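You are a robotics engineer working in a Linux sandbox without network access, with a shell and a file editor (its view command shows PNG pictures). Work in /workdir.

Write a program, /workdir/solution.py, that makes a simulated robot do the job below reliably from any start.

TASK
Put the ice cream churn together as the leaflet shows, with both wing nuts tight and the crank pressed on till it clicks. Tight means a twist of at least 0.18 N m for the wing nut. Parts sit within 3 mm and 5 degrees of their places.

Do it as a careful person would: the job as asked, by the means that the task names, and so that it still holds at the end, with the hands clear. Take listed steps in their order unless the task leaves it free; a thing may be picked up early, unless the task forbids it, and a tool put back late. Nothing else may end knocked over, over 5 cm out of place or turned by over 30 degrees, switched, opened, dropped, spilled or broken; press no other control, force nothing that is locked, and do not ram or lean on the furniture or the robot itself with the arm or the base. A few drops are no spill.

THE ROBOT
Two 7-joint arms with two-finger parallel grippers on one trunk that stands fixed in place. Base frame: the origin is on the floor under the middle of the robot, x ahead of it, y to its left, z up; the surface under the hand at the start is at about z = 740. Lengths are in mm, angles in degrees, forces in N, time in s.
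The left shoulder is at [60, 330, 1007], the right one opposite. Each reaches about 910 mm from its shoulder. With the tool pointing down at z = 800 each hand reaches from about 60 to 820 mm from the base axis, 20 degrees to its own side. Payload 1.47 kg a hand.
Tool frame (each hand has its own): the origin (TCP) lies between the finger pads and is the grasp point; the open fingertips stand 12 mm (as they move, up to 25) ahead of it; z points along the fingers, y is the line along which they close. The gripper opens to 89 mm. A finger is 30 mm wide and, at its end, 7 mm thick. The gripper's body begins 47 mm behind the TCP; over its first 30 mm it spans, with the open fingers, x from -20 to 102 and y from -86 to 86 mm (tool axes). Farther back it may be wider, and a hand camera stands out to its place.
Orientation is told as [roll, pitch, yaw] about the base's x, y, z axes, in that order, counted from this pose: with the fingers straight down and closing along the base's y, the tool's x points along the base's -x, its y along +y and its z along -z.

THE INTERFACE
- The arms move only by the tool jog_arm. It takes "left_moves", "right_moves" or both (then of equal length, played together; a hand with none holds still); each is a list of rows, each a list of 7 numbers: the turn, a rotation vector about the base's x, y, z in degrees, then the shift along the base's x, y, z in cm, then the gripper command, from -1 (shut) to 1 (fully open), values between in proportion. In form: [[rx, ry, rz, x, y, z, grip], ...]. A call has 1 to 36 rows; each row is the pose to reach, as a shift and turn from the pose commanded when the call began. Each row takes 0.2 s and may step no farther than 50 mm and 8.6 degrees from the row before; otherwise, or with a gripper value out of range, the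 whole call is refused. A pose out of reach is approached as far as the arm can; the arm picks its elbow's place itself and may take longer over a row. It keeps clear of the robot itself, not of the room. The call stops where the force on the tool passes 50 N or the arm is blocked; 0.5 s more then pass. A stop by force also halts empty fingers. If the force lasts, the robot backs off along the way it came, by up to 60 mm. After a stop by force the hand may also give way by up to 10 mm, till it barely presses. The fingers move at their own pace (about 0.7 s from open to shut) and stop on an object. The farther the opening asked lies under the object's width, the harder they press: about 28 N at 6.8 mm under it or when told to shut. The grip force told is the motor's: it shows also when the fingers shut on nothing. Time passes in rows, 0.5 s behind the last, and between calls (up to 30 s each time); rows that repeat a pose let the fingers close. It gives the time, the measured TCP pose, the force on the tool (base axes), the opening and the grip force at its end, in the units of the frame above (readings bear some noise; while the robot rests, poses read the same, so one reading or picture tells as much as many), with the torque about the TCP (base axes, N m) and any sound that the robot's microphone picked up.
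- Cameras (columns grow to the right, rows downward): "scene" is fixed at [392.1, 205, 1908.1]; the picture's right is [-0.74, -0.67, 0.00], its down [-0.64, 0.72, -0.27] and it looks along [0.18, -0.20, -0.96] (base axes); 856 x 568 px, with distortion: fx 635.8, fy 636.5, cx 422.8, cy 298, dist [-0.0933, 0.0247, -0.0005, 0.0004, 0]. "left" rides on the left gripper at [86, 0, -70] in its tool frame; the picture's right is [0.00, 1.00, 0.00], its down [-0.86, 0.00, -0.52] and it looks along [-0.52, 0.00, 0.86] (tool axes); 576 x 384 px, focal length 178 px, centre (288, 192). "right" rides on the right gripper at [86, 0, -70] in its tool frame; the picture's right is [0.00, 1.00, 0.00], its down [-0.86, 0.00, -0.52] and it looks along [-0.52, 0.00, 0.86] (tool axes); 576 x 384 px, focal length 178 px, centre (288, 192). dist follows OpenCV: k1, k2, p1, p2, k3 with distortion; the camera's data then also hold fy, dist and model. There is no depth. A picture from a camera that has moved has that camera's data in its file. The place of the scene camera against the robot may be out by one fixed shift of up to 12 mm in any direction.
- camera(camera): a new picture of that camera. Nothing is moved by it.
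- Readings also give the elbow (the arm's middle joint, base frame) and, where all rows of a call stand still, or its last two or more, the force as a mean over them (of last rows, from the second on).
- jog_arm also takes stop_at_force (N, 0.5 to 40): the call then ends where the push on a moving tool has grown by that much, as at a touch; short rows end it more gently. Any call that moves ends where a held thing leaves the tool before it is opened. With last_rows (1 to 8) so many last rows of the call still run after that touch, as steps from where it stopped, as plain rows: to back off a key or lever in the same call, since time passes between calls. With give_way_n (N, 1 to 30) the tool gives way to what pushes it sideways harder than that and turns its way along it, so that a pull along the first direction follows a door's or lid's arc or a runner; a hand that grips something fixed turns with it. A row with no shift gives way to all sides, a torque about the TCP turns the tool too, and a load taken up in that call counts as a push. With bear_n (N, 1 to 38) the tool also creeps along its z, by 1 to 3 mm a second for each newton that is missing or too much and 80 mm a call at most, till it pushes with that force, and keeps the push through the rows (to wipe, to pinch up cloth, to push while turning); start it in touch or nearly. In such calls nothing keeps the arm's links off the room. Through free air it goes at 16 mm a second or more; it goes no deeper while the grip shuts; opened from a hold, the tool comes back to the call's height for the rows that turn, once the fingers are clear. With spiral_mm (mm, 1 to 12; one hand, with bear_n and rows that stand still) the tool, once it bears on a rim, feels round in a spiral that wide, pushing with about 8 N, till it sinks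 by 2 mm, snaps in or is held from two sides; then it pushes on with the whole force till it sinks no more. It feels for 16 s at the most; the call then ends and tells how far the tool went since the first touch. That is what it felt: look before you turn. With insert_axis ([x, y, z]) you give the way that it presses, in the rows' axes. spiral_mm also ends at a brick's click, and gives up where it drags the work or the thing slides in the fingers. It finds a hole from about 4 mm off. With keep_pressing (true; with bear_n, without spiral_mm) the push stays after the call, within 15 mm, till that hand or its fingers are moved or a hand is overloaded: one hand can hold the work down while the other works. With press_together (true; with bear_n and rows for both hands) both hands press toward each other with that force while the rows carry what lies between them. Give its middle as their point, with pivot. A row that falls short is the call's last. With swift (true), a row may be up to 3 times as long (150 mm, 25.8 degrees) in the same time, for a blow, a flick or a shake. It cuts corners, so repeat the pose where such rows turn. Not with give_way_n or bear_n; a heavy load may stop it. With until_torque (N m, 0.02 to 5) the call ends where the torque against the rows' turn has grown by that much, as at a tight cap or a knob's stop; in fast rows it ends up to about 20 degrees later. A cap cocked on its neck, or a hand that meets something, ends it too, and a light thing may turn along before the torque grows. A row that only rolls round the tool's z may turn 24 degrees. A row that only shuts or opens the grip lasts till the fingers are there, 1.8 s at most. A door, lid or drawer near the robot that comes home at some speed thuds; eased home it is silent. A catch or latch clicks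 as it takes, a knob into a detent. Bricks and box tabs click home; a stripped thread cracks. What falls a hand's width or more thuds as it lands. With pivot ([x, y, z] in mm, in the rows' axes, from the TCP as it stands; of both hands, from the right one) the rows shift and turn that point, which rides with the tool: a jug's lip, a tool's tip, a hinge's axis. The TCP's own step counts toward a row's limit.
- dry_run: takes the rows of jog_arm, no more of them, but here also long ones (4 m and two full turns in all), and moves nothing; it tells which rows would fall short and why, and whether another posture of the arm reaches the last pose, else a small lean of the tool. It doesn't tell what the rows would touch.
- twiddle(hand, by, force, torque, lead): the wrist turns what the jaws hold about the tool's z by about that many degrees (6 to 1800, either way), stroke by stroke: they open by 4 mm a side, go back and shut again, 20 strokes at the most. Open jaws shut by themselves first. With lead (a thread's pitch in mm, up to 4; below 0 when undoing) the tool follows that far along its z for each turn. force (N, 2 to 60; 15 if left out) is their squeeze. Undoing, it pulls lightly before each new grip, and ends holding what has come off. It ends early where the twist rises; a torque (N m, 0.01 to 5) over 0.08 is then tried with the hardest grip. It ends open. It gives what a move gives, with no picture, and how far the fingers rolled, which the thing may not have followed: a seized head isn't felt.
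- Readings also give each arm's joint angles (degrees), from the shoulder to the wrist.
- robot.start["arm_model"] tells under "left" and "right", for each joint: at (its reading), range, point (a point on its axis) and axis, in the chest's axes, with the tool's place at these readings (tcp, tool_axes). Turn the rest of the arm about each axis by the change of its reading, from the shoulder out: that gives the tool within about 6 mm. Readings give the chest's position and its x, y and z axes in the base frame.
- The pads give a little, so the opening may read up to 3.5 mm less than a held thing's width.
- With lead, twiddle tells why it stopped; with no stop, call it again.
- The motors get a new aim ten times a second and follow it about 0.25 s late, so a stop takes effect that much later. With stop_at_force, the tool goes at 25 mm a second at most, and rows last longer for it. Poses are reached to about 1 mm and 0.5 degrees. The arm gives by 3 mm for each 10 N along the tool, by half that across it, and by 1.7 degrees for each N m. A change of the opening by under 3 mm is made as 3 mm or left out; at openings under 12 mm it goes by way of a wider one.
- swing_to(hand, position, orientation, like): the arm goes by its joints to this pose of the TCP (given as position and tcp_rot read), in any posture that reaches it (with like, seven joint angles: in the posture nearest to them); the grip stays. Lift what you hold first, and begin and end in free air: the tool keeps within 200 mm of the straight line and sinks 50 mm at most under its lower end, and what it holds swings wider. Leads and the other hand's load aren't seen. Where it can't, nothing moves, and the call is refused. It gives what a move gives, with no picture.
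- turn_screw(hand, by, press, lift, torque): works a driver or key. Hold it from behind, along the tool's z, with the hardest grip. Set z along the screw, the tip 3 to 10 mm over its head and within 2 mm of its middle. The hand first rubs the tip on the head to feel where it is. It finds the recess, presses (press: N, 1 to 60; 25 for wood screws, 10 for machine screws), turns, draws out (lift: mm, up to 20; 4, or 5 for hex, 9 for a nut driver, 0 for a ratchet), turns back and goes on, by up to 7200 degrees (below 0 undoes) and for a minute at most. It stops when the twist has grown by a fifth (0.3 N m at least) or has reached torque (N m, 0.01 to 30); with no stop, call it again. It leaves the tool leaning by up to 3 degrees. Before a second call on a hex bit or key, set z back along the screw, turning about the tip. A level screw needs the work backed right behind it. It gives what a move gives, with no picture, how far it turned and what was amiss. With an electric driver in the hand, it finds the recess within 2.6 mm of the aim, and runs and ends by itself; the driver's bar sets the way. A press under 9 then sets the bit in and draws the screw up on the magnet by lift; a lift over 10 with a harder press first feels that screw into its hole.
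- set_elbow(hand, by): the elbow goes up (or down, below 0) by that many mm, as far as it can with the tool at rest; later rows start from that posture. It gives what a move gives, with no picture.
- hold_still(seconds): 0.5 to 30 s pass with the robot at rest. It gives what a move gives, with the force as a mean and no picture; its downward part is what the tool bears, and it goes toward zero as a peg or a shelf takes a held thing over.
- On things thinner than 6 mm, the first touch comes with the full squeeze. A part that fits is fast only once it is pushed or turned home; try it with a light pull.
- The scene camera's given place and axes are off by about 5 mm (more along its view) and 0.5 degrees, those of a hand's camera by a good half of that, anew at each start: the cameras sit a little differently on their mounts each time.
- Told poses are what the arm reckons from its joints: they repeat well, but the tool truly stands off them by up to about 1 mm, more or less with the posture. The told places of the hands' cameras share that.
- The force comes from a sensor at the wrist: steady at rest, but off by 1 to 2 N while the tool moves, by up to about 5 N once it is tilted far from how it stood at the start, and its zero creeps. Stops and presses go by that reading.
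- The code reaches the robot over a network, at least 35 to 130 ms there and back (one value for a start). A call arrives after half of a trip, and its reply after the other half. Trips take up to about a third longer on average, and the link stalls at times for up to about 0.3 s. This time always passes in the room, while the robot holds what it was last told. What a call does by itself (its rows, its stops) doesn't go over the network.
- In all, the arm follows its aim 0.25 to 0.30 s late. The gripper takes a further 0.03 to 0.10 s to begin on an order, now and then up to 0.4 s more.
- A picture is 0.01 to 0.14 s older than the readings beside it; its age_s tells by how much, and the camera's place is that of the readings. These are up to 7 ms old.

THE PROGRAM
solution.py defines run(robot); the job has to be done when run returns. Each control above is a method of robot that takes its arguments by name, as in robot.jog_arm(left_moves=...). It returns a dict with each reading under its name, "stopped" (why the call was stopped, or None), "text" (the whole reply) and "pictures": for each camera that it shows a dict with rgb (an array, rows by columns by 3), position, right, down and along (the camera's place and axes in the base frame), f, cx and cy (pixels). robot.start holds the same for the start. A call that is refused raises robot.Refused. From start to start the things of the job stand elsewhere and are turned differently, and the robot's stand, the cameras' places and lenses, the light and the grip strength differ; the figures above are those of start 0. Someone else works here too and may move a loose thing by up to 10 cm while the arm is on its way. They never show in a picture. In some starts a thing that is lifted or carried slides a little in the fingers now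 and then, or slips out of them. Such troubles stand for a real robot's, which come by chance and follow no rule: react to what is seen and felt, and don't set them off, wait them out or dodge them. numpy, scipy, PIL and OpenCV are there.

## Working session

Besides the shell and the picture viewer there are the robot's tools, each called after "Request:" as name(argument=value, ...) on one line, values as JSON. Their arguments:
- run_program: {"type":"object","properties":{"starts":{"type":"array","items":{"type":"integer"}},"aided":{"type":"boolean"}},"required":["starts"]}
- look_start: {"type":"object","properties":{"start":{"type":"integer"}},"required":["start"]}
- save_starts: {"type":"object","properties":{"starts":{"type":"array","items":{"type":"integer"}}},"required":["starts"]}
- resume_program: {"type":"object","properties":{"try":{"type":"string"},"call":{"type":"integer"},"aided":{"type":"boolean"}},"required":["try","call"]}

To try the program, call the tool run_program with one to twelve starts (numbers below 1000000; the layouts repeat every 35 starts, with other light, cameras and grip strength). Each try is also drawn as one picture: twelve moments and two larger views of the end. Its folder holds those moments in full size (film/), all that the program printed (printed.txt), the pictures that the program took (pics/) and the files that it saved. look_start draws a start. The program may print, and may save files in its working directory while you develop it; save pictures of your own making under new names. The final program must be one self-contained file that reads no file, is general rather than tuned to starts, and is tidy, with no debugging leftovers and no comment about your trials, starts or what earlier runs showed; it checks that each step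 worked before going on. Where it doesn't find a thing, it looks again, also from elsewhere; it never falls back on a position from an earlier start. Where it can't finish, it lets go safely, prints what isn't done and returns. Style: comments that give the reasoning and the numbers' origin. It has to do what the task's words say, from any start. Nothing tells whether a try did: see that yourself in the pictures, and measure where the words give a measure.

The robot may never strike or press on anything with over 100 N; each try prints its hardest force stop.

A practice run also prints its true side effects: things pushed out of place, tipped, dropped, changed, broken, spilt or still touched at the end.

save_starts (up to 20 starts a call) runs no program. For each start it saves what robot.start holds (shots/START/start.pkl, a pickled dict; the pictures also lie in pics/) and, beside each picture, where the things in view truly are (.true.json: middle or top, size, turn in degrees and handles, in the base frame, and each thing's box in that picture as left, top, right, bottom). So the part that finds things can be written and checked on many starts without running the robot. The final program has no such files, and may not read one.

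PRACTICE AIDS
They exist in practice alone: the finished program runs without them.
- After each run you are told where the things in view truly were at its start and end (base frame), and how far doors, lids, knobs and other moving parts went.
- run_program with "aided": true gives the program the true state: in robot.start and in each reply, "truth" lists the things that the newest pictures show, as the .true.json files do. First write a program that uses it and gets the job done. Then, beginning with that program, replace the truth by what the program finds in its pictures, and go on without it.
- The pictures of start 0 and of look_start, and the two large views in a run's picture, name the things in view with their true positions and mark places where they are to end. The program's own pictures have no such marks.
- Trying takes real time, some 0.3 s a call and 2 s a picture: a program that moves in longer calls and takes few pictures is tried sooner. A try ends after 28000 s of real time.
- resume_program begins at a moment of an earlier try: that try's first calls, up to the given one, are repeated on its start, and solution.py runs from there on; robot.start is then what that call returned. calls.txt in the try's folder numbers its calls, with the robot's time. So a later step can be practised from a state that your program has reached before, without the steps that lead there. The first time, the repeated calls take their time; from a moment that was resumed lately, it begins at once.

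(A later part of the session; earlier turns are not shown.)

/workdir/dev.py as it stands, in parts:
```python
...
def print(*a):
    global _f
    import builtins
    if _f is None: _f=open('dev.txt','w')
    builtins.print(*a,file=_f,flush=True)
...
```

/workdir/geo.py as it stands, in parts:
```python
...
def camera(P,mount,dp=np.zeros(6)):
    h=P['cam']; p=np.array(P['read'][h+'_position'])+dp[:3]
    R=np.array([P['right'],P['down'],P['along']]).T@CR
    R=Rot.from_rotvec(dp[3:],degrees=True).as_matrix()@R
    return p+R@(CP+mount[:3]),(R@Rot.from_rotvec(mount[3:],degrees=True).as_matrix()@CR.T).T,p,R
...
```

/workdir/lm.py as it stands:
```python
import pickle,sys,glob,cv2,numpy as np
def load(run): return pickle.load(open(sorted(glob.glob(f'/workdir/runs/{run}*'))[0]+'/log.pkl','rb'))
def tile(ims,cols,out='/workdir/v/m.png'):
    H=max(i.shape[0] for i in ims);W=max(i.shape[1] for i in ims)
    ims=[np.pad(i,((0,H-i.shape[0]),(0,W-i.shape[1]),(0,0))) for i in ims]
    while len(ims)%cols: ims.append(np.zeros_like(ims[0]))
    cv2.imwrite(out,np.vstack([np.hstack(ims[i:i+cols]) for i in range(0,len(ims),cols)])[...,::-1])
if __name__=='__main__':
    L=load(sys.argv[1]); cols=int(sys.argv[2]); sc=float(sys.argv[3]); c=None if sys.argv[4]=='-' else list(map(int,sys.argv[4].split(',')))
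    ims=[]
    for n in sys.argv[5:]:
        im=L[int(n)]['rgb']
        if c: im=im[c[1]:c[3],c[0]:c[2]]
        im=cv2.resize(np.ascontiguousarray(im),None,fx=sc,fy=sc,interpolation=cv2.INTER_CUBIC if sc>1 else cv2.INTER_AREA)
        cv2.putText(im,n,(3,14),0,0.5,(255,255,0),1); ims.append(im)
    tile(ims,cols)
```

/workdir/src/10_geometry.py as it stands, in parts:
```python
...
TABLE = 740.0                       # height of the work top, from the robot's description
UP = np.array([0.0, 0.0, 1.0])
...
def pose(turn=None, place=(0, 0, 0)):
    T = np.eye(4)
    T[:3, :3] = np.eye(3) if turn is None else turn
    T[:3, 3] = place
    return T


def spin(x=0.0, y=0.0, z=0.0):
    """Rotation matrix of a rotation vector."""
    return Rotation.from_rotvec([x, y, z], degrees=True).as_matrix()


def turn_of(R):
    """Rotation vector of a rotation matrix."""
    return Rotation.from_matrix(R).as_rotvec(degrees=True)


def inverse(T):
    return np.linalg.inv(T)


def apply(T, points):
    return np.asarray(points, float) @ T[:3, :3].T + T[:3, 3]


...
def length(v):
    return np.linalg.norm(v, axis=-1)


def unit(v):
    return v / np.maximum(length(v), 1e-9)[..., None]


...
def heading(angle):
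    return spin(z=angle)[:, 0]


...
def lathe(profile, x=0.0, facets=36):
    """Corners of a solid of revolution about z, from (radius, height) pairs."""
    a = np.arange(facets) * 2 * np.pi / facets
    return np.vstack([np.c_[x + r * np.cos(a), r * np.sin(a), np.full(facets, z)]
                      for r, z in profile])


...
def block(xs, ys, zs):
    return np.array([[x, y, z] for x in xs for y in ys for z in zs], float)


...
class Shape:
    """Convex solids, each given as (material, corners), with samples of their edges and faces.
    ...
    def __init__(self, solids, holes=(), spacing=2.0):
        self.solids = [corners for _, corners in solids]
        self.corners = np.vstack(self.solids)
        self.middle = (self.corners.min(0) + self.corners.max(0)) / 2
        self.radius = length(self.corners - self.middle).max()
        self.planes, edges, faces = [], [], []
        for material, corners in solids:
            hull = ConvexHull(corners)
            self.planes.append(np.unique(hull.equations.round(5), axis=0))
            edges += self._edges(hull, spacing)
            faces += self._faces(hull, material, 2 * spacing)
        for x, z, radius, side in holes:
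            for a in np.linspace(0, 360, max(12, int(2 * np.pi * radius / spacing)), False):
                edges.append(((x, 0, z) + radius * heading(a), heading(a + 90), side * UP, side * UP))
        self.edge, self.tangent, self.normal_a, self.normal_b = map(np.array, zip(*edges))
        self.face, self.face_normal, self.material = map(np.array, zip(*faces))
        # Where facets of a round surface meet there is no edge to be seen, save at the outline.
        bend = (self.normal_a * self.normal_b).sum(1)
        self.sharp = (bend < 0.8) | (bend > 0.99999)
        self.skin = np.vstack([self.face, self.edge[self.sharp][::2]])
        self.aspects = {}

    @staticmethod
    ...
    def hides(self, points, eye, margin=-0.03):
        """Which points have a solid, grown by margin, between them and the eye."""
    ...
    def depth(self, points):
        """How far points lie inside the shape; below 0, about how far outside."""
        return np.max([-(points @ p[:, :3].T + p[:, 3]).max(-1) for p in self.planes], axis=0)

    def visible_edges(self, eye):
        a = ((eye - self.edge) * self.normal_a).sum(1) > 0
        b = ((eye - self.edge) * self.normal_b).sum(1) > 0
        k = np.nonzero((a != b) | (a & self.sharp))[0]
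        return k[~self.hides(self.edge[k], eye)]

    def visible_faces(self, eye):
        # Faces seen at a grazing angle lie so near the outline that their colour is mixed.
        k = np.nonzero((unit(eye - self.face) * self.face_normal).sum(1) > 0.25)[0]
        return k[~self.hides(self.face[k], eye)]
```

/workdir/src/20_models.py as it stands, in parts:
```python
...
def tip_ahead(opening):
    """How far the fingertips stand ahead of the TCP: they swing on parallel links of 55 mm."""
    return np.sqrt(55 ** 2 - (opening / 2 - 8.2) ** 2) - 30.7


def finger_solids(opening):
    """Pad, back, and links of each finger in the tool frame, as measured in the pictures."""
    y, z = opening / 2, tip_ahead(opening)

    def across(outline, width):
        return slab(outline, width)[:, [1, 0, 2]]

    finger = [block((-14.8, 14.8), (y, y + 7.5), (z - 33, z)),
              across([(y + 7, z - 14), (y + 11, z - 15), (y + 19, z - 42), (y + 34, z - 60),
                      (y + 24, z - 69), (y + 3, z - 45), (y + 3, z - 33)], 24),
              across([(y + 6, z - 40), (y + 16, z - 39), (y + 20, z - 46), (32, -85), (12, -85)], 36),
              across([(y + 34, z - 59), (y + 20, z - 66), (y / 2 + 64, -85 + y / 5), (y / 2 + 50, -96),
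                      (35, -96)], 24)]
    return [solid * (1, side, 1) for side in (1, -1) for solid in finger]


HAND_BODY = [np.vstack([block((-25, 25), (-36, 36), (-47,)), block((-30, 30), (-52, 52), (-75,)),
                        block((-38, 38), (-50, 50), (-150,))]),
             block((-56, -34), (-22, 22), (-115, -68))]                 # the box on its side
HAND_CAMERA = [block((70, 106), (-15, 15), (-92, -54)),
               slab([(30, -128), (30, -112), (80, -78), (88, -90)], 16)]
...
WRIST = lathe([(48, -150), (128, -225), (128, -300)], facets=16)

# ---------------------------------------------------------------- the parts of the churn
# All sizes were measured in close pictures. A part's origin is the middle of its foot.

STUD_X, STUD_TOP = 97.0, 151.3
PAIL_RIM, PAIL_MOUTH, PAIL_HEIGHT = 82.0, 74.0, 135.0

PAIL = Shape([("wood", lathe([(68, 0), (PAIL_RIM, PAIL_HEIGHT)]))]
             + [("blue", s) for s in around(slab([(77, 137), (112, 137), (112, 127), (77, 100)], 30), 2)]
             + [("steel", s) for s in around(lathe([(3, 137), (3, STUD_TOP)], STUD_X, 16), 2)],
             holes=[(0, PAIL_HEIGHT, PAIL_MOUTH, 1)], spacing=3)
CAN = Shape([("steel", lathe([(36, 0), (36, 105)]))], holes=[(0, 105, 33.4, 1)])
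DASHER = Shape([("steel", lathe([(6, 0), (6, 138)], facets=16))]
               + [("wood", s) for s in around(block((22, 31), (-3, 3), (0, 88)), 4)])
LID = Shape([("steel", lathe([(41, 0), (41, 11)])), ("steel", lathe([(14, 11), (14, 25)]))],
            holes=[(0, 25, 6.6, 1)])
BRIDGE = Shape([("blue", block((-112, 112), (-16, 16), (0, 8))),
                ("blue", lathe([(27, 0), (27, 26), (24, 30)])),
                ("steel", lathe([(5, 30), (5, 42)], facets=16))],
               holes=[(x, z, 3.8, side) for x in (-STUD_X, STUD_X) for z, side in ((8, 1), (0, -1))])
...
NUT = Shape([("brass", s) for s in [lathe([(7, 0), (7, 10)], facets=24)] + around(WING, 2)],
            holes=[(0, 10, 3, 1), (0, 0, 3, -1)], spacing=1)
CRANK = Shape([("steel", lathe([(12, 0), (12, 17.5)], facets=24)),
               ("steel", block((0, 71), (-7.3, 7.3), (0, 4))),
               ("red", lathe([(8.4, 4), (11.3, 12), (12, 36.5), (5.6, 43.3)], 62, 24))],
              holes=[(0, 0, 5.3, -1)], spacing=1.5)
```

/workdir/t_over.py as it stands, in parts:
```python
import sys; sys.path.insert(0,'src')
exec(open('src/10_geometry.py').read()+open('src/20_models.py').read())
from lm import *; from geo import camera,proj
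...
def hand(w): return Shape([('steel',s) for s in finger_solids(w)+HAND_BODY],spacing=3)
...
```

View /workdir/v/m.png

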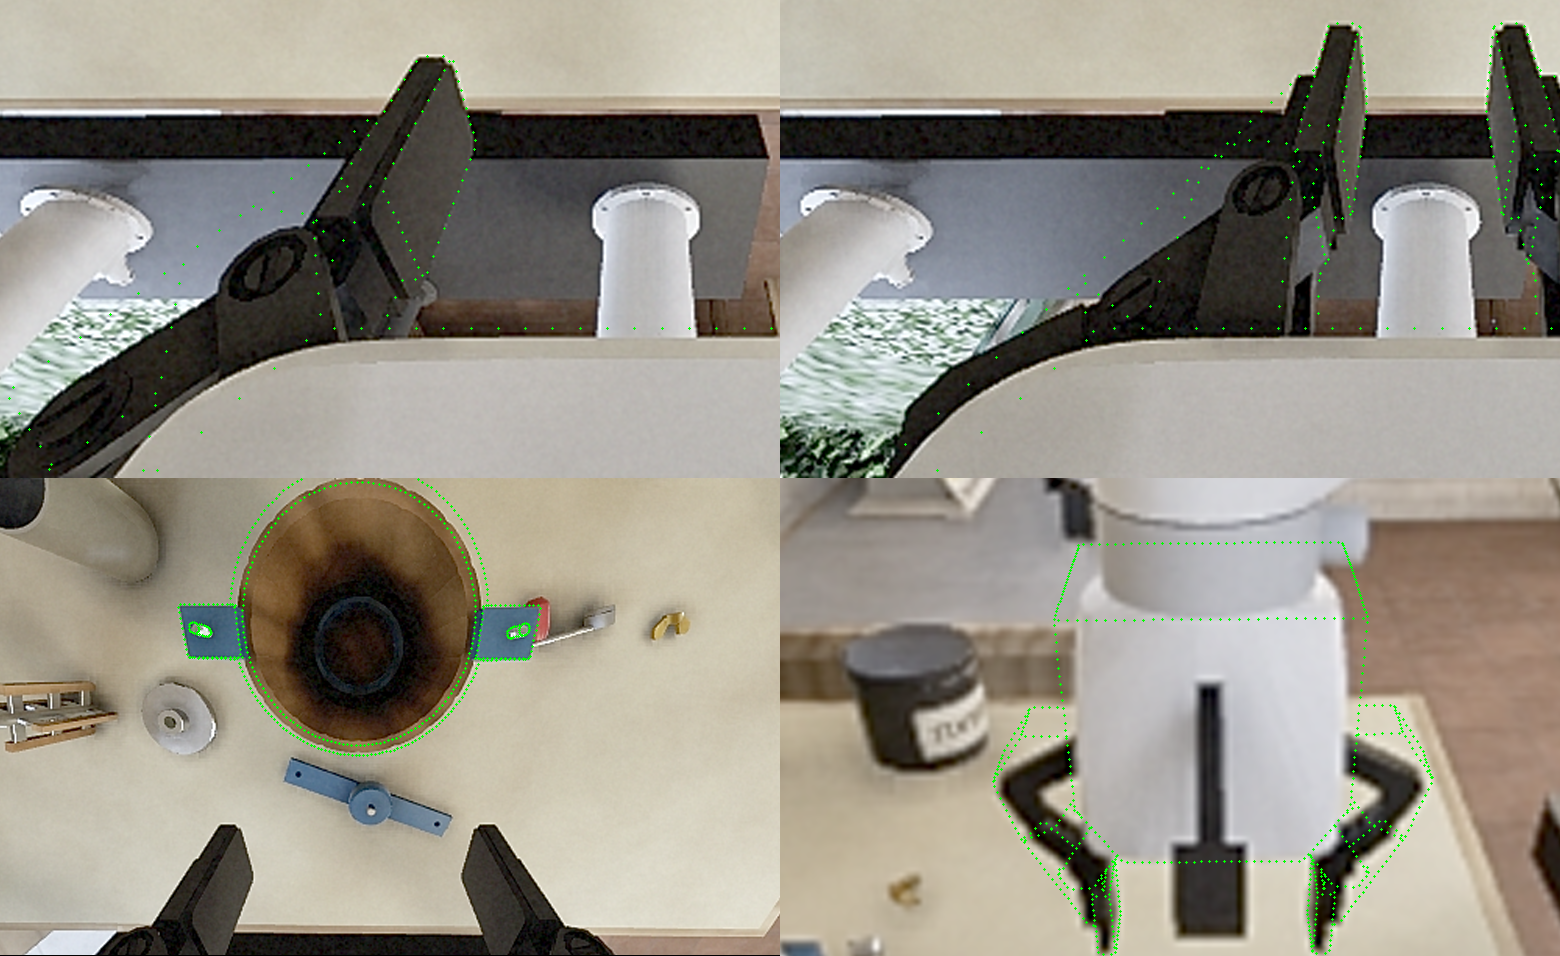

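```bash
cd /workdir; python3 - <<'E'
s=open('src/20_models.py').read()
a=s.index("    finger = [block"); b=s.index("    return [solid * (1")
s=s[:a]+'''    finger = [block((-14.8, 14.8), (y, y + 7.5), (z - 33, z)),
              block((-12, 12), (y + 7, y + 11), (z - 40, z - 14)),
              across([(y + 3, z - 33), (y + 11, z - 34), (y + 35, z - 60), (y + 24, z - 69),
                      (y + 3, z - 45)], 24),
              across([(y + 6, z - 40), (y + 16, z - 39), (y + 20, z - 46), (32, -85), (12, -85)], 36),
              across([(y + 35, z - 59), (y + 20, z - 66), (y / 2 + 64, y / 5 - 85), (y / 2 + 45, -92),
                      (35, -92)], 24)]
'''+s[b:]
s=s.replace('''

# ---------------------------------------------------------------- the parts of''','''

@functools.lru_cache(None)
def hand_shape(opening):
    """What the hand's own camera sees of it."""
    return Shape([("hand", s) for s in finger_solids(opening) + HAND_BODY[:1]], spacing=30)


@functools.lru_cache(None)
def hand_skin(opening):
    """Points on the fingers, and points on the rest of the hand and wrist, in the tool frame."""
    def skin(solids, spacing):
        shape = Shape([("hand", s) for s in solids], spacing=spacing)
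        points = np.vstack([shape.corners, shape.edge[shape.sharp], shape.face])
        return points[shape.depth(points) < 1]
    return (skin(finger_solids(opening), 9),
            np.vstack([skin(HAND_BODY + HAND_CAMERA, 16), skin([WRIST], 32)]))


# ---------------------------------------------------------------- the parts of''')
open('src/20_models.py','w').write(s)
s=open('src/10_geometry.py').read()
s="import functools\n\n"+s
open('src/10_geometry.py','w').write(s)
E
cat > src/30_vision.py <<'E'


# ---------------------------------------------------------------- pictures

# The hand camera as the robot's description gives it, in the tool frame (columns: right, down, along).
CAMERA_MOUNT = pose(spin(y=-31.13) @ spin(z=90), (86.4, 0, -70))


def ramp(value, zero, one):
    return np.clip((value - zero) / (one - zero), 0, 1)


def sample(image, pixels, method=cv2.INTER_LINEAR):
    """Values of an image at fractional pixels (... x 2); zero outside of it."""
    flat = np.asarray(pixels, np.float32).reshape(-1, 2)
    rows = -(-len(flat) // 1024)
    grid = np.resize(flat, (rows, 1024, 2))              # OpenCV limits a map's width and height
    values = cv2.remap(image, grid, None, method).reshape(rows * 1024, -1)[:len(flat)]
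    return values.reshape(pixels.shape[:-1] + image.shape[2:])


class View:
    """A picture from a hand's camera, with what is needed to lay shapes over it."""

    def __init__(self, picture, tcp, opening):
        # The camera's told axes are finer than the tool's told angles, so they give the tool's turn.
        axes = np.array([picture["right"], picture["down"], picture["along"]]).T
        self.tool = pose(Rotation.from_matrix(axes @ CAMERA_MOUNT[:3, :3].T).as_matrix(), tcp)
        self.rgb = picture["rgb"].astype(np.float32)
        self.focal = picture["f"]
        self.centre = np.array([picture["cx"], picture["cy"]]) - 0.5
        self.size = np.array(self.rgb.shape[1::-1])
        self.opening = opening
        self.hand = hand_shape(round(opening))
        self.table_colour = None
        self.cache = {}
        self.set_mount(CAMERA_MOUNT)

    def set_mount(self, mount):
        self.camera = self.tool @ mount
        self.eye = self.camera[:3, 3]
        self.to_camera = inverse(self.camera)
        # Pixels that the hand does not cover.
        clear = np.ones(self.rgb.shape[:2], np.uint8)
        for solid in self.hand.solids:
            outline = self.project(apply(self.tool, solid)).round().astype(np.int32)
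            cv2.fillConvexPoly(clear, cv2.convexHull(outline), 0)
        self.clear = cv2.erode(clear, np.ones((5, 5), np.uint8), borderValue=0).astype(np.float32)

    def project(self, points):
        q = apply(self.to_camera, points)
        return q[..., :2] / np.maximum(q[..., 2:], 5) * self.focal + self.centre

    def pixel_size(self, points):
        return np.maximum(apply(self.to_camera, points)[..., 2], 5) / self.focal

    def sees(self, points):
        return sample(self.clear, self.project(points)) > 0.99

    def on_table(self):
        """Where each pixel's ray meets the plane of the work top."""
        u, v = np.meshgrid(*(np.arange(n) for n in self.size))
        rays = np.dstack([(u - self.centre[0]), (v - self.centre[1]), np.full(u.shape, self.focal)])
        rays = rays @ self.camera[:3, :3].T
        return self.eye + rays * (TABLE - self.eye[2]) / np.minimum(rays[..., 2:], -1e-3)

    @functools.cached_property
    def logs(self):
        """Logarithms of the colours: their differences do not depend on how bright the light is."""
        return np.log(cv2.GaussianBlur(self.rgb, (0, 0), 0.7) + 12)

    @functools.cached_property
    def colour(self):
        """Per pixel: brightness, red over green, and green over blue."""
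        r, g, b = self.logs.transpose(2, 0, 1)
        return np.dstack([g, r - g, g - b])

    @functools.cached_property
    def tensor(self):
        """Per pixel: the gradient as a vector of twice its angle, and its square."""
        gx, gy = (cv2.Sobel(self.logs, -1, *d, scale=1 / 8) for d in ((1, 0), (0, 1)))
        return np.dstack([(gx * gx - gy * gy).mean(2), (2 * gx * gy).mean(2), (gx * gx + gy * gy).mean(2)])

    def edge_field(self, blur):
        """Direction of the edges within about blur pixels; weak in clutter and on plain ground."""
        if blur not in self.cache:
            t = self.tensor / (self.tensor[..., 2:] + 0.02 ** 2)       # 2 % a pixel is well over the grain
            t = cv2.GaussianBlur(t, (0, 0), blur)
            self.cache[blur] = np.dstack([t[..., :2] / (t[..., 2:] + 0.3 / blur), self.clear])
        return self.cache[blur]

    def likeness(self, material):
        """How well each pixel's colour, taken against the work top's, suits a material (0 to 1)."""
        if material not in self.cache:
            light, red, yellow = (self.colour - self.table_colour).transpose(2, 0, 1)
            value = {"blue": lambda: ramp(-red, 0.15, 0.35) * ramp(-yellow, 0.2, 0.4),
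                     "red": lambda: ramp(red - yellow, 0.35, 0.7),
                     "brass": lambda: ramp(yellow, 0.12, 0.4) * ramp(red - yellow, 0.25, 0.0),
                     "wood": lambda: ramp(red, 0.08, 0.2) * ramp(yellow, -0.2, 0.0),
                     "steel": lambda: ramp(np.abs(red + 0.03), 0.3, 0.15) * ramp(yellow, 0.35, 0.2)}
            self.cache[material] = value[material]().astype(np.float32)
        return self.cache[material]

    def find_edges(self, pixels, normals, reach):
        """For each pixel: how far along its normal the likeliest edge lies, and its strength."""
        steps = np.arange(-reach - 1, reach + 1.01, 0.25)
        along = np.c_[-normals[:, 1], normals[:, 0]]
        line = pixels[:, None] + steps[:, None] * normals[:, None]
        profile = sum(sample(self.rgb, line + side * along[:, None], cv2.INTER_CUBIC)
                      for side in (-0.7, 0, 0.7)) / 3
        slope = length(profile[:, 4:] - profile[:, :-4])
        before, here, after, steps = slope[:, :-2], slope[:, 1:-1], slope[:, 2:], steps[3:-3]
        field = sample(self.edge_field(0.6), line[:, 3:-3])
        agrees = (field[..., 0] * (normals[:, :1] ** 2 - normals[:, 1:] ** 2)
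                  + field[..., 1] * 2 * normals[:, :1] * normals[:, 1:]) / (length(field[..., :2]) + 1e-3)
        peaks = here * (here > before) * (here >= after) * (agrees > 0.6)       # within 27 degrees
        # A faint edge near by is preferred to a strong one far off.
        k = (np.sqrt(peaks) * np.exp(-0.5 * (steps / (0.6 * reach)) ** 2)).argmax(1)
        a, b, c = (v[np.arange(len(k)), k] for v in (before, here, after))
        offset = steps[k] + 0.25 * np.clip(0.5 * (a - c) / np.minimum(a - 2 * b + c, -1e-6), -1, 1)
        return offset, peaks[np.arange(len(k)), k]


def outline_in(view, shape, T, covers=()):
    """Points and tangents of the edges of a shape that the view shows, in the shape's frame."""
    k = shape.visible_edges(apply(inverse(T), view.eye))
    points = apply(T, shape.edge[k])
    pixels = view.project(points)
    shown = ((pixels > 4) & (pixels < view.size - 5)).all(1)
    for cover, place in [(view.hand, view.tool), *covers]:
        local = inverse(place)
        # Grown a little, so that the cover's own outline is not taken for the shape's.
        margin = 1.0 if cover is view.hand else 0.3
        shown[shown] = ~cover.hides(apply(local, points[shown]), apply(local, view.eye), margin)
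    return shape.edge[k[shown]], shape.tangent[k[shown]]


def normals_in(view, points, tangents):
    pixels = view.project(points)
    along = unit(view.project(points + 0.1 * tangents) - pixels)
    return pixels, np.c_[-along[:, 1], along[:, 0]]


def adjust(sightings, change, spread, reaches):
    """The six numbers that lay projected edges on the pictures' edges, by robust least squares.

    sightings(x) lists (view, points, tangents); change(x, points) carries such points to the
    base frame. spread is what each number is expected to be off by.
    """
    x = np.zeros(6)
    for reach in reaches:
        matches = []
        for view, points, tangents in sightings(x):
            if len(points) > 3:
                world = change(x, points, view)
                pixels, normals = normals_in(view, world, change(x, points + tangents, view) - world)
                offset, strength = view.find_edges(pixels, normals, reach)
                matches.append((view, points, normals, (pixels * normals).sum(1) + offset, strength))
        if not matches:
            break

        def misses(y):
            return np.concatenate([(view.project(change(y, points, view)) * normals).sum(1) - target
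                                   for view, points, normals, target, _ in matches])

        trust = ramp(np.concatenate([m[4] for m in matches]), 3, 25)        # grey levels a pixel
        slopes = np.array([(misses(x + 0.01 * d) - misses(x)) / 0.01 for d in np.eye(6)]).T
        for _ in range(4):
            miss = misses(x)
            # Neighbouring samples share their errors, hence a whole pixel as each one's spread.
            weight = trust / (1 + (miss / (0.3 * reach)) ** 2) ** 2
            normal = (slopes.T * weight) @ slopes + np.diag(1 / spread ** 2)
            x = x - np.linalg.solve(normal, slopes.T @ (weight * miss) + x / spread ** 2)
    return x


def fit(shape, T, views, spread, axes=np.eye(3), reaches=(5, 4, 3, 2, 1.5), covers=(), about=None):
    """Refine a shape's pose. spread: mm along and degrees about the given axes."""
    pivot = apply(T, shape.middle) if about is None else about

    def moved(x):
        R = spin(*(axes @ x[3:]))
        return pose(R, pivot - R @ pivot + axes @ x[:3]) @ T

    return moved(adjust(lambda x: [(v, *outline_in(v, shape, moved(x), covers)) for v in views],
                        lambda x, points, view: apply(moved(x), points),
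                        np.array(spread, float), reaches))


def calibrate(views):
    """The camera's true mount, which is off by some mm, from the outline of the open finger pads."""
    pads = Shape([("hand", s) for s in finger_solids(views[0].opening)[::5]], spacing=0.7)
    k = pads.visible_edges(CAMERA_MOUNT[:3, 3])
    facing = [((CAMERA_MOUNT[:3, 3] - pads.edge[k]) * n[k]).sum(1) > 0 for n in (pads.normal_a, pads.normal_b)]
    # Only the outline has contrast, and farther back the links join it.
    k = k[(facing[0] != facing[1]) & (pads.edge[k, 2] > tip_ahead(views[0].opening) - 22)]

    def error(x):
        R, eye = spin(*x[3:]), CAMERA_MOUNT[:3, 3]
        return pose(R, eye - R @ eye + x[:3])

    x = adjust(lambda x: [(v, pads.edge[k], pads.tangent[k]) for v in views],
               lambda x, points, view: apply(view.tool @ inverse(error(x)), points),
               np.array([4, 4, 4, 0.25, 0.25, 0.25]), (14, 10, 6, 4, 2, 1.5))
    return error(x) @ CAMERA_MOUNT
E
cat > lib.py <<'E'
# dev: load the source pieces into one namespace
import glob,warnings; warnings.simplefilter('ignore')
for f in sorted(glob.glob('/workdir/src/[0-9]*.py')): exec(compile(open(f).read(),f,'exec'))
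np.set_printoptions(precision=2,suppress=True,linewidth=200)
from lm import load,tile
def views_of(L):
    V=[View(P,np.array(P['read'][P['cam']+'_position']),P['read'][P['cam']+'_opening']) if P['cam']!='scene' else None for P in L]
    return V
def draw(v,items,crop=None,sc=2,covers=()):
    im=cv2.resize((255*(v.rgb/255.)**.7).astype('u1'),None,fx=sc,fy=sc,interpolation=cv2.INTER_CUBIC)
    for S,T in items:
        X,_=outline_in(v,S,T,covers)
        if len(X):
            for u in (v.project(apply(T,X))+.5)*sc-.5: cv2.circle(im,tuple(int(round(a)) for a in u),0 if sc<3 else 1,(0,255,0),-1)
    if isinstance(crop,int):
        c=np.clip(v.project(apply(items[0][1],items[0][0].middle)),crop,v.size-crop); crop=(*(c-crop),*(c+crop))
    return im if crop is None else im[int(crop[1]*sc):int(crop[3]*sc),int(crop[0]*sc):int(crop[2]*sc)]
SHAPES={'cream can':CAN,'dasher':DASHER,'can lid':LID,'gear bridge':BRIDGE,'wing nut':NUT,'crank':CRANK,'ice cream pail':PAIL}
def true_pose(t):
    S=SHAPES[t['name']]; R=spin(z=t['yaw'])@spin(x=90 if t['tilt']>80 else 0)
    return pose(R,np.array(t['centre'])-R@S.middle)
E
cat > t1.py <<'E'
from lib import *
import time
print(CAMERA_MOUNT.round(3))
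L=load('005'); V=views_of(L)
for h,ix in (('right',(7,18)),('left',(34,41))):
    t=time.time(); M=calibrate([V[i] for i in ix]); print(h,M[:3,3]-CAMERA_MOUNT[:3,3],turn_of(M[:3,:3]@CAMERA_MOUNT[:3,:3].T),time.time()-t)
    for v,P in zip(V,L):
        if P['cam']==h: v.set_mount(M)
T=pose(spin(z=-90),(655,0,740))
vs=V[8:17]
for nm,mk,r0,z0 in (('rim',lambda r,z:Shape([('w',lathe([(r,z-3),(r,z)],facets=72))]),82,128),('mouth',lambda r,z:Shape([('w',lathe([(.1,z-.1),(.1,z)]))],holes=[(0,z,r,1)]),74,128)):
    for z0 in (122,126,130,134):
        S=mk(r0,z0); pts=lathe([(1,0)],facets=120); tan=np.cross(UP,pts)
        ch=lambda x,p,v: apply(T,p*(r0+x[0])+(x[1],x[2],z0+x[3]))
        x=adjust(lambda x:[(v,pts[k],tan[k]*.01) for v in vs for k in [v.sees(ch(x,pts,v))]],ch,np.array([5,1,1,9,1,1.]),(4,3,2,1.5,1.5))
        print(nm,r0+x[0],x[1:3],z0+x[3])
L2=load('019_start38'); V2=views_of(L2)
for h,ix in (('left',(0,2)),('right',(1,3))):
    M=calibrate([V2[i] for i in ix]); [V2[i].set_mount(M) for i in ix]
T2=pose(spin(z=-90),(655,-100,740))
tile([draw(V2[0],[(PAIL,T2)],(376,0,576,130),4),draw(V2[2],[(PAIL,T2)],(376,110,576,240),4),draw(V[9],[(PAIL,T)],(130,0,530,260),2),draw(V[15],[(PAIL,T)],(100,0,500,260),2)],2)
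E
python3 t1.py
```

```text
[[  0.    -0.86  -0.52  86.4 ]
 [  1.     0.     0.     0.  ]
 [  0.    -0.52   0.86 -70.  ]
 [  0.     0.     0.     1.  ]]
right [-2.3  -0.47 -0.07] [0.02 0.03 0.01] 0.15337181091308594
left [ 4.27 -0.97  1.66] [-0.1   0.06  0.16] 0.13451218605041504
rim 81.04539402744669 [ 0.56 -0.96] 125.60481161064769
rim 80.98838639424818 [ 0.56 -0.94] 125.71822878840162
rim 80.99472941156183 [ 0.58 -0.91] 125.75179041603317
rim 81.74498964282024 [-0.69  0.77] 130.0740127142369
mouth 72.22988370885105 [ 0.57 -0.92] 125.40727838025241
mouth 72.18491204936193 [ 0.56 -0.87] 125.54375944394273
mouth 74.36293800084513 [-0.    3.08] 129.82041379189107
mouth 74.26887889716166 [0.29 0.81] 135.9345190375891
```

View /workdir/v/m.png

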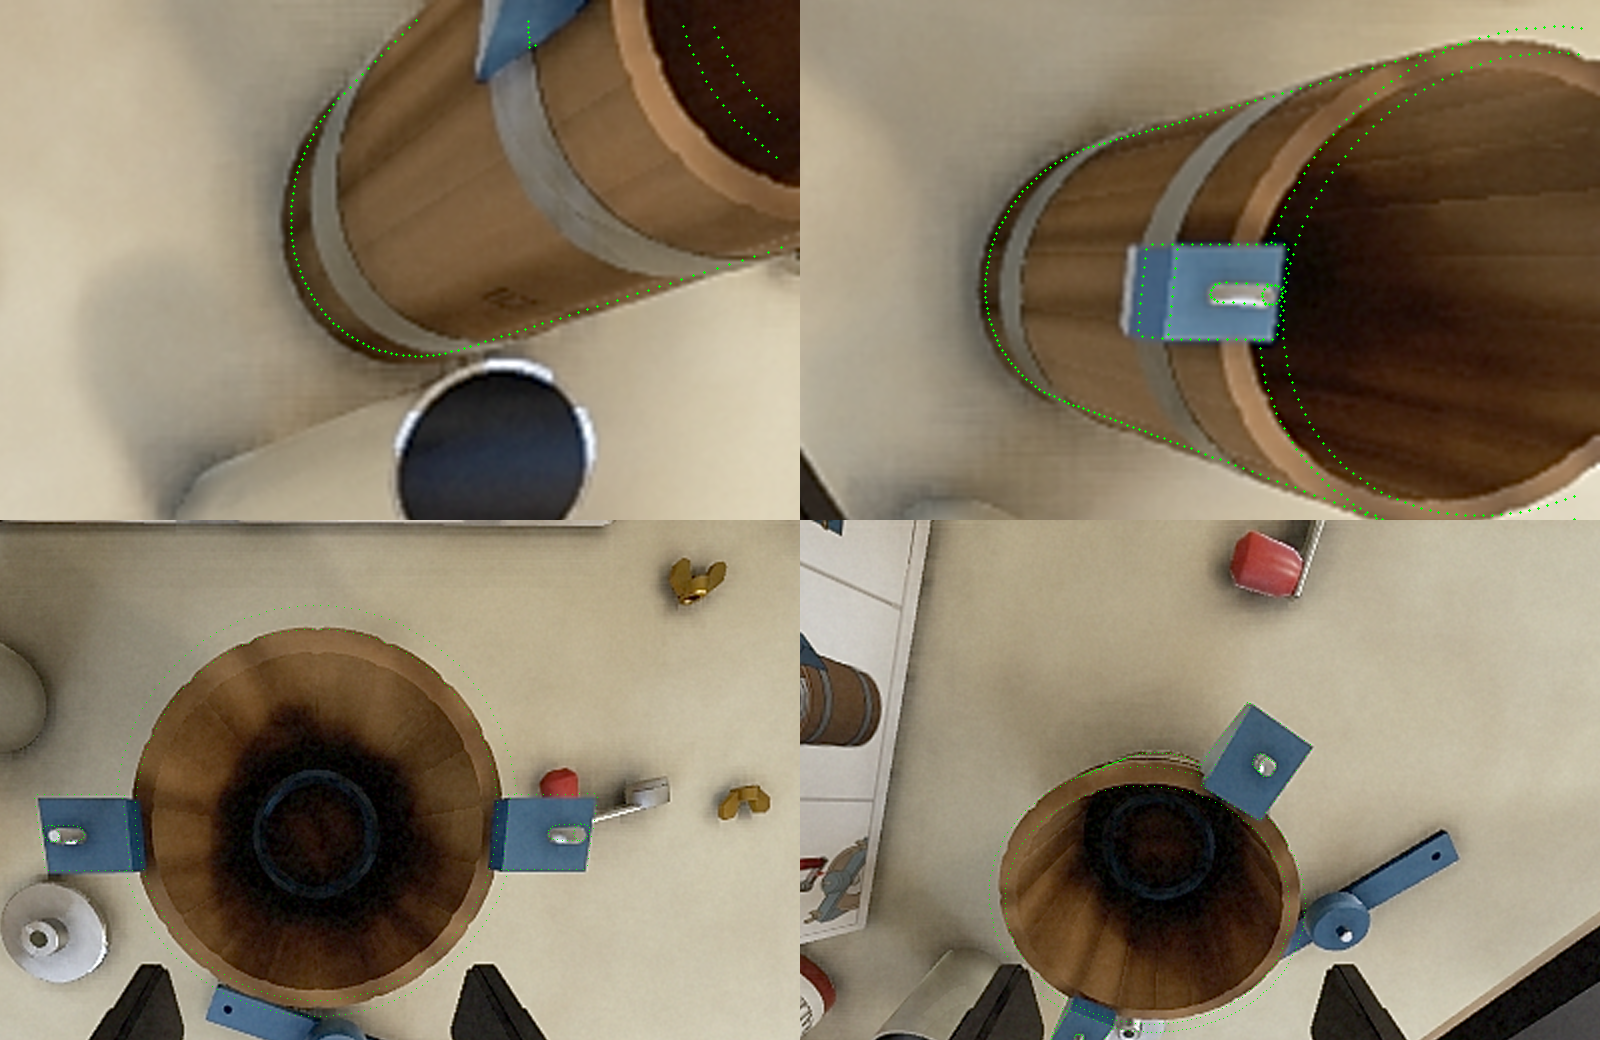

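```bash
cd /workdir; python3 - <<'E'
s=open('src/20_models.py').read()
s=s.replace("82.0, 74.0, 135.0","81.0, 72.2, 125.5").replace("lathe([(68, 0), (PAIL","lathe([(72, 0), (PAIL").replace("(112, 127), (77, 100)","(112, 125), (77, 88)")
s+='''

class Part:
    """A part, the ways it can rest on the table (the likeliest first), and where it was last seen.

    Each rest is a turn that gives the part that attitude. period is the turn about its own z
    after which it looks the same; 0 for a round part.
    """

    def __init__(self, name, shape, period, rests):
        self.name, self.shape, self.period = name, shape, period
        self.rests = [spin(x=about_x) @ spin(y=about_y) @ spin(z=about_z)
                      for about_x, about_y, about_z in rests]
        self.pose = None
        self.mounted = False

    def resting(self, turn, place):
        """The pose with that attitude, on the table, with its middle over a place."""
        T = pose(turn, (*(place[:2] - (turn @ self.shape.middle)[:2]), 0))
        T[2, 3] = TABLE - apply(T, self.shape.corners)[:, 2].min()
        return T

    @property
    def middle(self):
        return apply(self.pose, self.shape.middle)


def make_parts():
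    """The pail, then the parts in the leaflet's order. The slanted rests follow from the outlines."""
    upright, on_side, upside_down = (0, 0, 0), (90, 0, 0), (180, 0, 0)
    nut_rests = [on_side, (90, 0, 17), (90, 0, -17), (113, 0, 0), upright, upside_down]
    return [Part("pail", PAIL, 180, [upright]),
            Part("can", CAN, 0, [upright, on_side, upside_down]),
            Part("dasher", DASHER, 90, [upright, (90, 0, 45)]),
            Part("lid", LID, 0, [upright, upside_down, on_side]),
            Part("bridge", BRIDGE, 180, [upright, (90, 0, 5.6), (90, 0, -5.6), (148, -16, 0), (148, 16, 0)]),
            Part("first wing nut", NUT, 180, nut_rests),
            Part("second wing nut", NUT, 180, nut_rests),
            Part("crank", CRANK, 360, [on_side, upright, (-90, 0, 0), (180, 23, 0)])]
'''
open('src/20_models.py','w').write(s)
s=open('src/10_geometry.py').read()
s=s.replace("        self.aspects = {}\n","")
s+='''
    @functools.cached_property
    def aspects(self):
        """Directions all round, and for each a few edge and face samples that show from there."""
        k = np.arange(160) + 0.5
        z, a = 1 - k / 80, k * np.pi * (3 - 5 ** 0.5)                  # a Fibonacci spiral
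        ways = np.c_[np.sqrt(1 - z * z) * np.cos(a), np.sqrt(1 - z * z) * np.sin(a), z]
        edges, faces = [], []
        for way in ways:
            eye = self.middle + 300 * way
            k = self.visible_edges(eye)
            run = np.cumsum(length(np.cross(self.tangent[k], way)))
            edges.append(k[np.searchsorted(run, (np.arange(40) + 0.5) / 40 * run[-1])])
            faces.append(np.random.default_rng(0).choice(self.visible_faces(eye), 20))
        return ways, np.array(edges), np.array(faces)
'''
open('src/10_geometry.py','w').write(s)
s=open('src/30_vision.py').read()
s=s.replace("x = np.zeros(6)","x = np.zeros(len(spread))").replace("for d in np.eye(6)","for d in np.eye(len(x))").replace("The six numbers","The numbers")
open('src/30_vision.py','w').write(s)
E
cat > src/40_search.py <<'E'


# ---------------------------------------------------------------- finding things

def table_colour(views):
    """The work top's colour in one camera: that of most plain pixels within the arms' reach."""
    colours = []
    for view in views:
        x, y, _ = view.on_table().transpose(2, 0, 1)
        plain = cv2.GaussianBlur(view.tensor[..., 2], (0, 0), 2) < 0.012 ** 2
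        colours.append(view.colour[plain & (view.clear > 0) & (np.abs(x - 550) < 220) & (np.abs(y) < 450)])
    return np.median(np.vstack(colours), axis=0).astype(np.float32)


def bare_table(view):
    """Pixels of bare work top: plain, of its hue, and joined to a large patch of such."""
    if "bare" not in view.cache:
        light, red, yellow = (view.colour - view.table_colour).transpose(2, 0, 1)
        plain = view.tensor[..., 2] < 0.028 ** 2           # shadows are softer than any outline
        hue = (np.abs(red) < 0.17) & (np.abs(yellow) < 0.25) & (light > -1.1)
        patches, count = ndimage.label(ndimage.binary_opening(plain & hue & (view.clear > 0), iterations=2))
        sizes = np.bincount(patches.ravel())
        large = np.nonzero(sizes[1:] > 0.12 * sizes[1:].max(initial=0))[0] + 1
        view.cache["bare"] = np.isin(patches, large)
    return view.cache["bare"]


def rough_scores(shape, turn, places, view, step):
    """How well the shape, so turned, suits the view with its origin at each place; NaN if unseen."""
    ways, edges, faces = shape.aspects
    middles = places + turn @ shape.middle
    aspect = (((view.eye - middles) @ turn) @ ways.T).argmax(1)
    R = (view.to_camera[:3, :3] @ turn).astype(np.float32)
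    origins = apply(view.to_camera, places).astype(np.float32)[:, None]

    def rays(points):
        q = points + origins
        return q[..., :2] / np.maximum(q[..., 2:], 5)

    ray = rays((shape.edge[edges].astype(np.float32) @ R.T)[aspect])
    tangent = (shape.tangent[edges].astype(np.float32) @ R.T)[aspect]
    tx, ty = (tangent[..., i] - ray[..., i] * tangent[..., 2] for i in (0, 1))
    blur = np.clip(round(0.3 * step / np.median(view.pixel_size(middles)), 0), 1, 4)
    field = sample(view.edge_field(blur), ray * view.focal + view.centre)
    agrees = (field[..., 0] * (ty * ty - tx * tx) - field[..., 1] * 2 * tx * ty) / (tx * tx + ty * ty + 1e-9)
    seen = field[..., 2].sum(1)
    outline = (agrees * field[..., 2]).sum(1) / np.maximum(seen, 1)

    pixels = rays((shape.face[faces].astype(np.float32) @ R.T)[aspect]) * view.focal + view.centre
    clear = sample(view.clear, pixels)
    colour = sum((sample(view.likeness(m), pixels) * (shape.material[faces] == m)[aspect] * clear).sum(1)
                 for m in set(shape.material)) / np.maximum(clear.sum(1), 1)
    return np.where(seen > 0.6 * edges.shape[1], outline + colour, np.nan)


def agreement(shape, T, view, covers=()):
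    """Share of the shape's edges that the picture has, its colours' likeness, and the share in view."""
    points, tangents = outline_in(view, shape, T, covers)
    eye = apply(inverse(T), view.eye)
    shown = len(points) / max(len(shape.visible_edges(eye)), 1)
    if len(points) < 10:
        return 0.0, 0.0, 0.0
    tangents = tangents @ T[:3, :3].T
    points = apply(T, points)
    offset, strength = view.find_edges(*normals_in(view, points, tangents), 1.5)
    weight = length(np.cross(tangents, unit(points - view.eye)))
    edges = np.average(ramp(strength, 1.5, 6) * ramp(np.abs(offset), 1.4, 0.5), weights=weight)
    k = shape.visible_faces(eye)
    k = k[view.sees(apply(T, shape.face[k]))]
    for cover, place in covers:
        k = k[~cover.hides(apply(inverse(place) @ T, shape.face[k]), apply(inverse(place), view.eye))]
    pixels = view.project(apply(T, shape.face[k]))
    colour = sum(sample(view.likeness(m), pixels[shape.material[k] == m]).sum()
                 for m in set(shape.material[k])) / max(len(k), 1)
    return edges, colour, shown


def support(shape, T, views, covers=()):
    """How well the pictures bear out a pose (0 to 1), from the best two that show it; None if none does."""
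    marks = [edges * ramp(colour, 0.1, 0.5) * ramp(shown, 0, 0.6) for edges, colour, shown
             in (agreement(shape, T, view, covers) for view in views) if shown > 0.35]
    return np.mean(sorted(marks)[-2:]) if marks else None


def fit_on_table(part, T, views, covers=(), reaches=(5, 4, 3, 2, 1.5)):
    """Refine place and heading. The height gives a little, as the arm's own reckoning may be off."""
    spread = [30, 30, 0.5, 0.01, 0.01, 20]
    return fit(part.shape, T, views, spread, reaches=reaches, covers=covers)


def search(part, views, places, rests, step, covers=(), tries=5):
    """The best poses of a part resting with its middle near one of the places: (support, pose)."""
    shape, found = part.shape, []
    for rest in rests:
        level = abs(rest[2, 2]) > 0.999
        period = part.period if level else 360
        count = max(1, round(period / 360 * 2 * np.pi * shape.radius / (1.3 * step)))
        if period:
            count = max(count, round(period / 20))
        guesses = []
        for yaw in np.arange(count) * period / count:
            T = part.resting(spin(z=yaw) @ rest, np.zeros(2))
            origins = np.c_[places, np.zeros(len(places))] + T[:3, 3]
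            scores = np.sort([np.nan_to_num(rough_scores(shape, T[:3, :3], origins, view, step), nan=-9)
                              for view in views], axis=0)
            # Another thing may hide it in some views, so the best two count.
            second = scores[-min(2, len(views))]
            scores = np.where(second > -9, (scores[-1] + second) / 2, scores[-1] - 0.1)
            guesses += [(scores[k], pose(T[:3, :3], origins[k])) for k in np.argsort(-scores)[:12]]
        tried = []
        for score, T in sorted(guesses, key=lambda g: -g[0]):
            corners = apply(T, shape.corners[::7])
            if score < 0 or len(tried) == tries:
                break
            if all(length(corners - other).max() > 0.7 * shape.radius for other in tried):
                tried.append(corners)
                T = fit_on_table(part, T, views, covers)
                found.append((support(shape, T, views, covers) or 0.0, T))
    return sorted(found, key=lambda f: -f[0])


def busy_places(part, views, low, high, step):
    """Points of a grid between two corners round which no view shows bare table only."""
    places = np.mgrid[low[0]:high[0]:step, low[1]:high[1]:step].reshape(2, -1).T
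    size = np.ptp(part.shape.corners, axis=0)
    middles = np.c_[places, np.full(len(places), TABLE + size.min() / 2)]
    busy, seen = np.ones(len(places), bool), np.zeros(len(places), bool)
    for view in views:
        gap = cv2.distanceTransform(bare_table(view).astype(np.uint8), cv2.DIST_L2, 3)
        busy &= sample(gap, view.project(middles)) * view.pixel_size(middles) < 0.5 * size.min() + step
        seen |= view.sees(middles)
    return places[busy & seen]
E
cat >> lib.py <<'E'
def survey_of(run):
    L=load(run); V=views_of(L)
    for h,ix in (('left',(0,2)),('right',(1,3))):
        M=calibrate([V[i] for i in ix]); c=None
        for v,P in zip(V,L):
            if P['cam']==h: v.set_mount(M)
        c=table_colour([V[i] for i in ix])
        for v,P in zip(V,L):
            if P['cam']==h: v.table_colour=c
    T={}
    for P in L:
        for t in P['truth']:
            if t['name'] in SHAPES: T[t['name'],round(t['centre'][0]/8),round(t['centre'][1]/8)]=t
    return L,V,list(T.values())
E
cat > t2.py <<'E'
from lib import *
import time
ims=[]
for s in (38,44,69,62):
    L,V,T=survey_of(f'019_start{s}')
    for v in V[2:4]:
        im=v.rgb.astype('u1').copy(); b=bare_table(v); im[b]=im[b]*.6+np.array([0,90,0]); ims.append(cv2.resize(im,None,fx=.7,fy=.7,interpolation=cv2.INTER_AREA))
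    for t in T:
        S=SHAPES[t['name']]; P=true_pose(t); out=[]
        for m in sorted(set(S.material)):
            C=[]
            for v in V[:-1]:
                k=S.visible_faces(apply(inverse(P),v.eye)); k=k[S.material[k]==m]; X=apply(P,S.face[k]); X=X[v.sees(X)]
                if len(X): C.append(sample(v.colour-v.table_colour,v.project(X)))
            C=np.vstack(C); out.append(m+' '+' '.join('%.2f..%.2f'%tuple(np.percentile(C[:,i],(20,80))) for i in range(3)))
        if s in(38,69): print(s,t['name'][:8],' | '.join(out))
tile(ims,4)
E
python3 t2.py
```

```text
38 cream ca steel -1.65..-0.30 -0.02..0.07 -0.11..0.09
38 dasher steel -0.79..-0.38 0.04..0.09 0.03..0.11 | wood -0.91..-0.49 0.13..0.27 0.13..0.32
38 can lid steel -0.53..-0.16 -0.02..0.04 -0.09..0.02
38 gear bri blue -0.82..-0.60 -0.46..-0.27 -0.42..-0.32 | steel -1.21..-0.26 -0.35..-0.02 -0.35..-0.07
38 wing nut brass -0.83..-0.21 0.08..0.27 0.21..0.69
38 wing nut brass -0.76..0.04 0.02..0.27 0.21..0.68
38 crank red -1.55..-0.95 0.35..1.00 -0.02..0.35 | steel -1.82..-0.29 0.01..0.42 -0.04..0.30
38 ice crea blue -1.06..-0.69 -0.46..-0.30 -0.46..-0.36 | steel -0.61..-0.07 -0.11..-0.02 -0.21..-0.07 | wood -1.81..-0.96 0.16..0.39 0.09..0.39
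69 cream ca steel -1.76..-0.22 -0.04..0.04 -0.18..0.04
69 dasher steel -0.77..-0.33 0.02..0.06 -0.04..0.06 | wood -0.90..-0.52 0.16..0.28 0.12..0.30
69 can lid steel -0.48..-0.11 -0.03..0.01 -0.15..-0.06
69 gear bri blue -1.07..-0.75 -0.46..-0.24 -0.45..-0.32 | steel -1.22..-0.29 -0.29..-0.04 -0.37..-0.15
69 wing nut brass -1.53..-0.52 0.18..0.40 0.14..0.71
69 wing nut brass -0.92..-0.26 0.13..0.26 0.35..0.67
69 crank red -1.63..-0.81 0.50..1.08 -0.08..0.06 | steel -0.88..-0.19 -0.02..0.08 -0.13..0.05
69 ice crea blue -1.05..-0.58 -0.49..-0.33 -0.48..-0.38 | steel -0.62..0.17 -0.22..-0.04 -0.35..-0.17 | wood -1.74..-0.75 0.17..0.39 0.03..0.39
```

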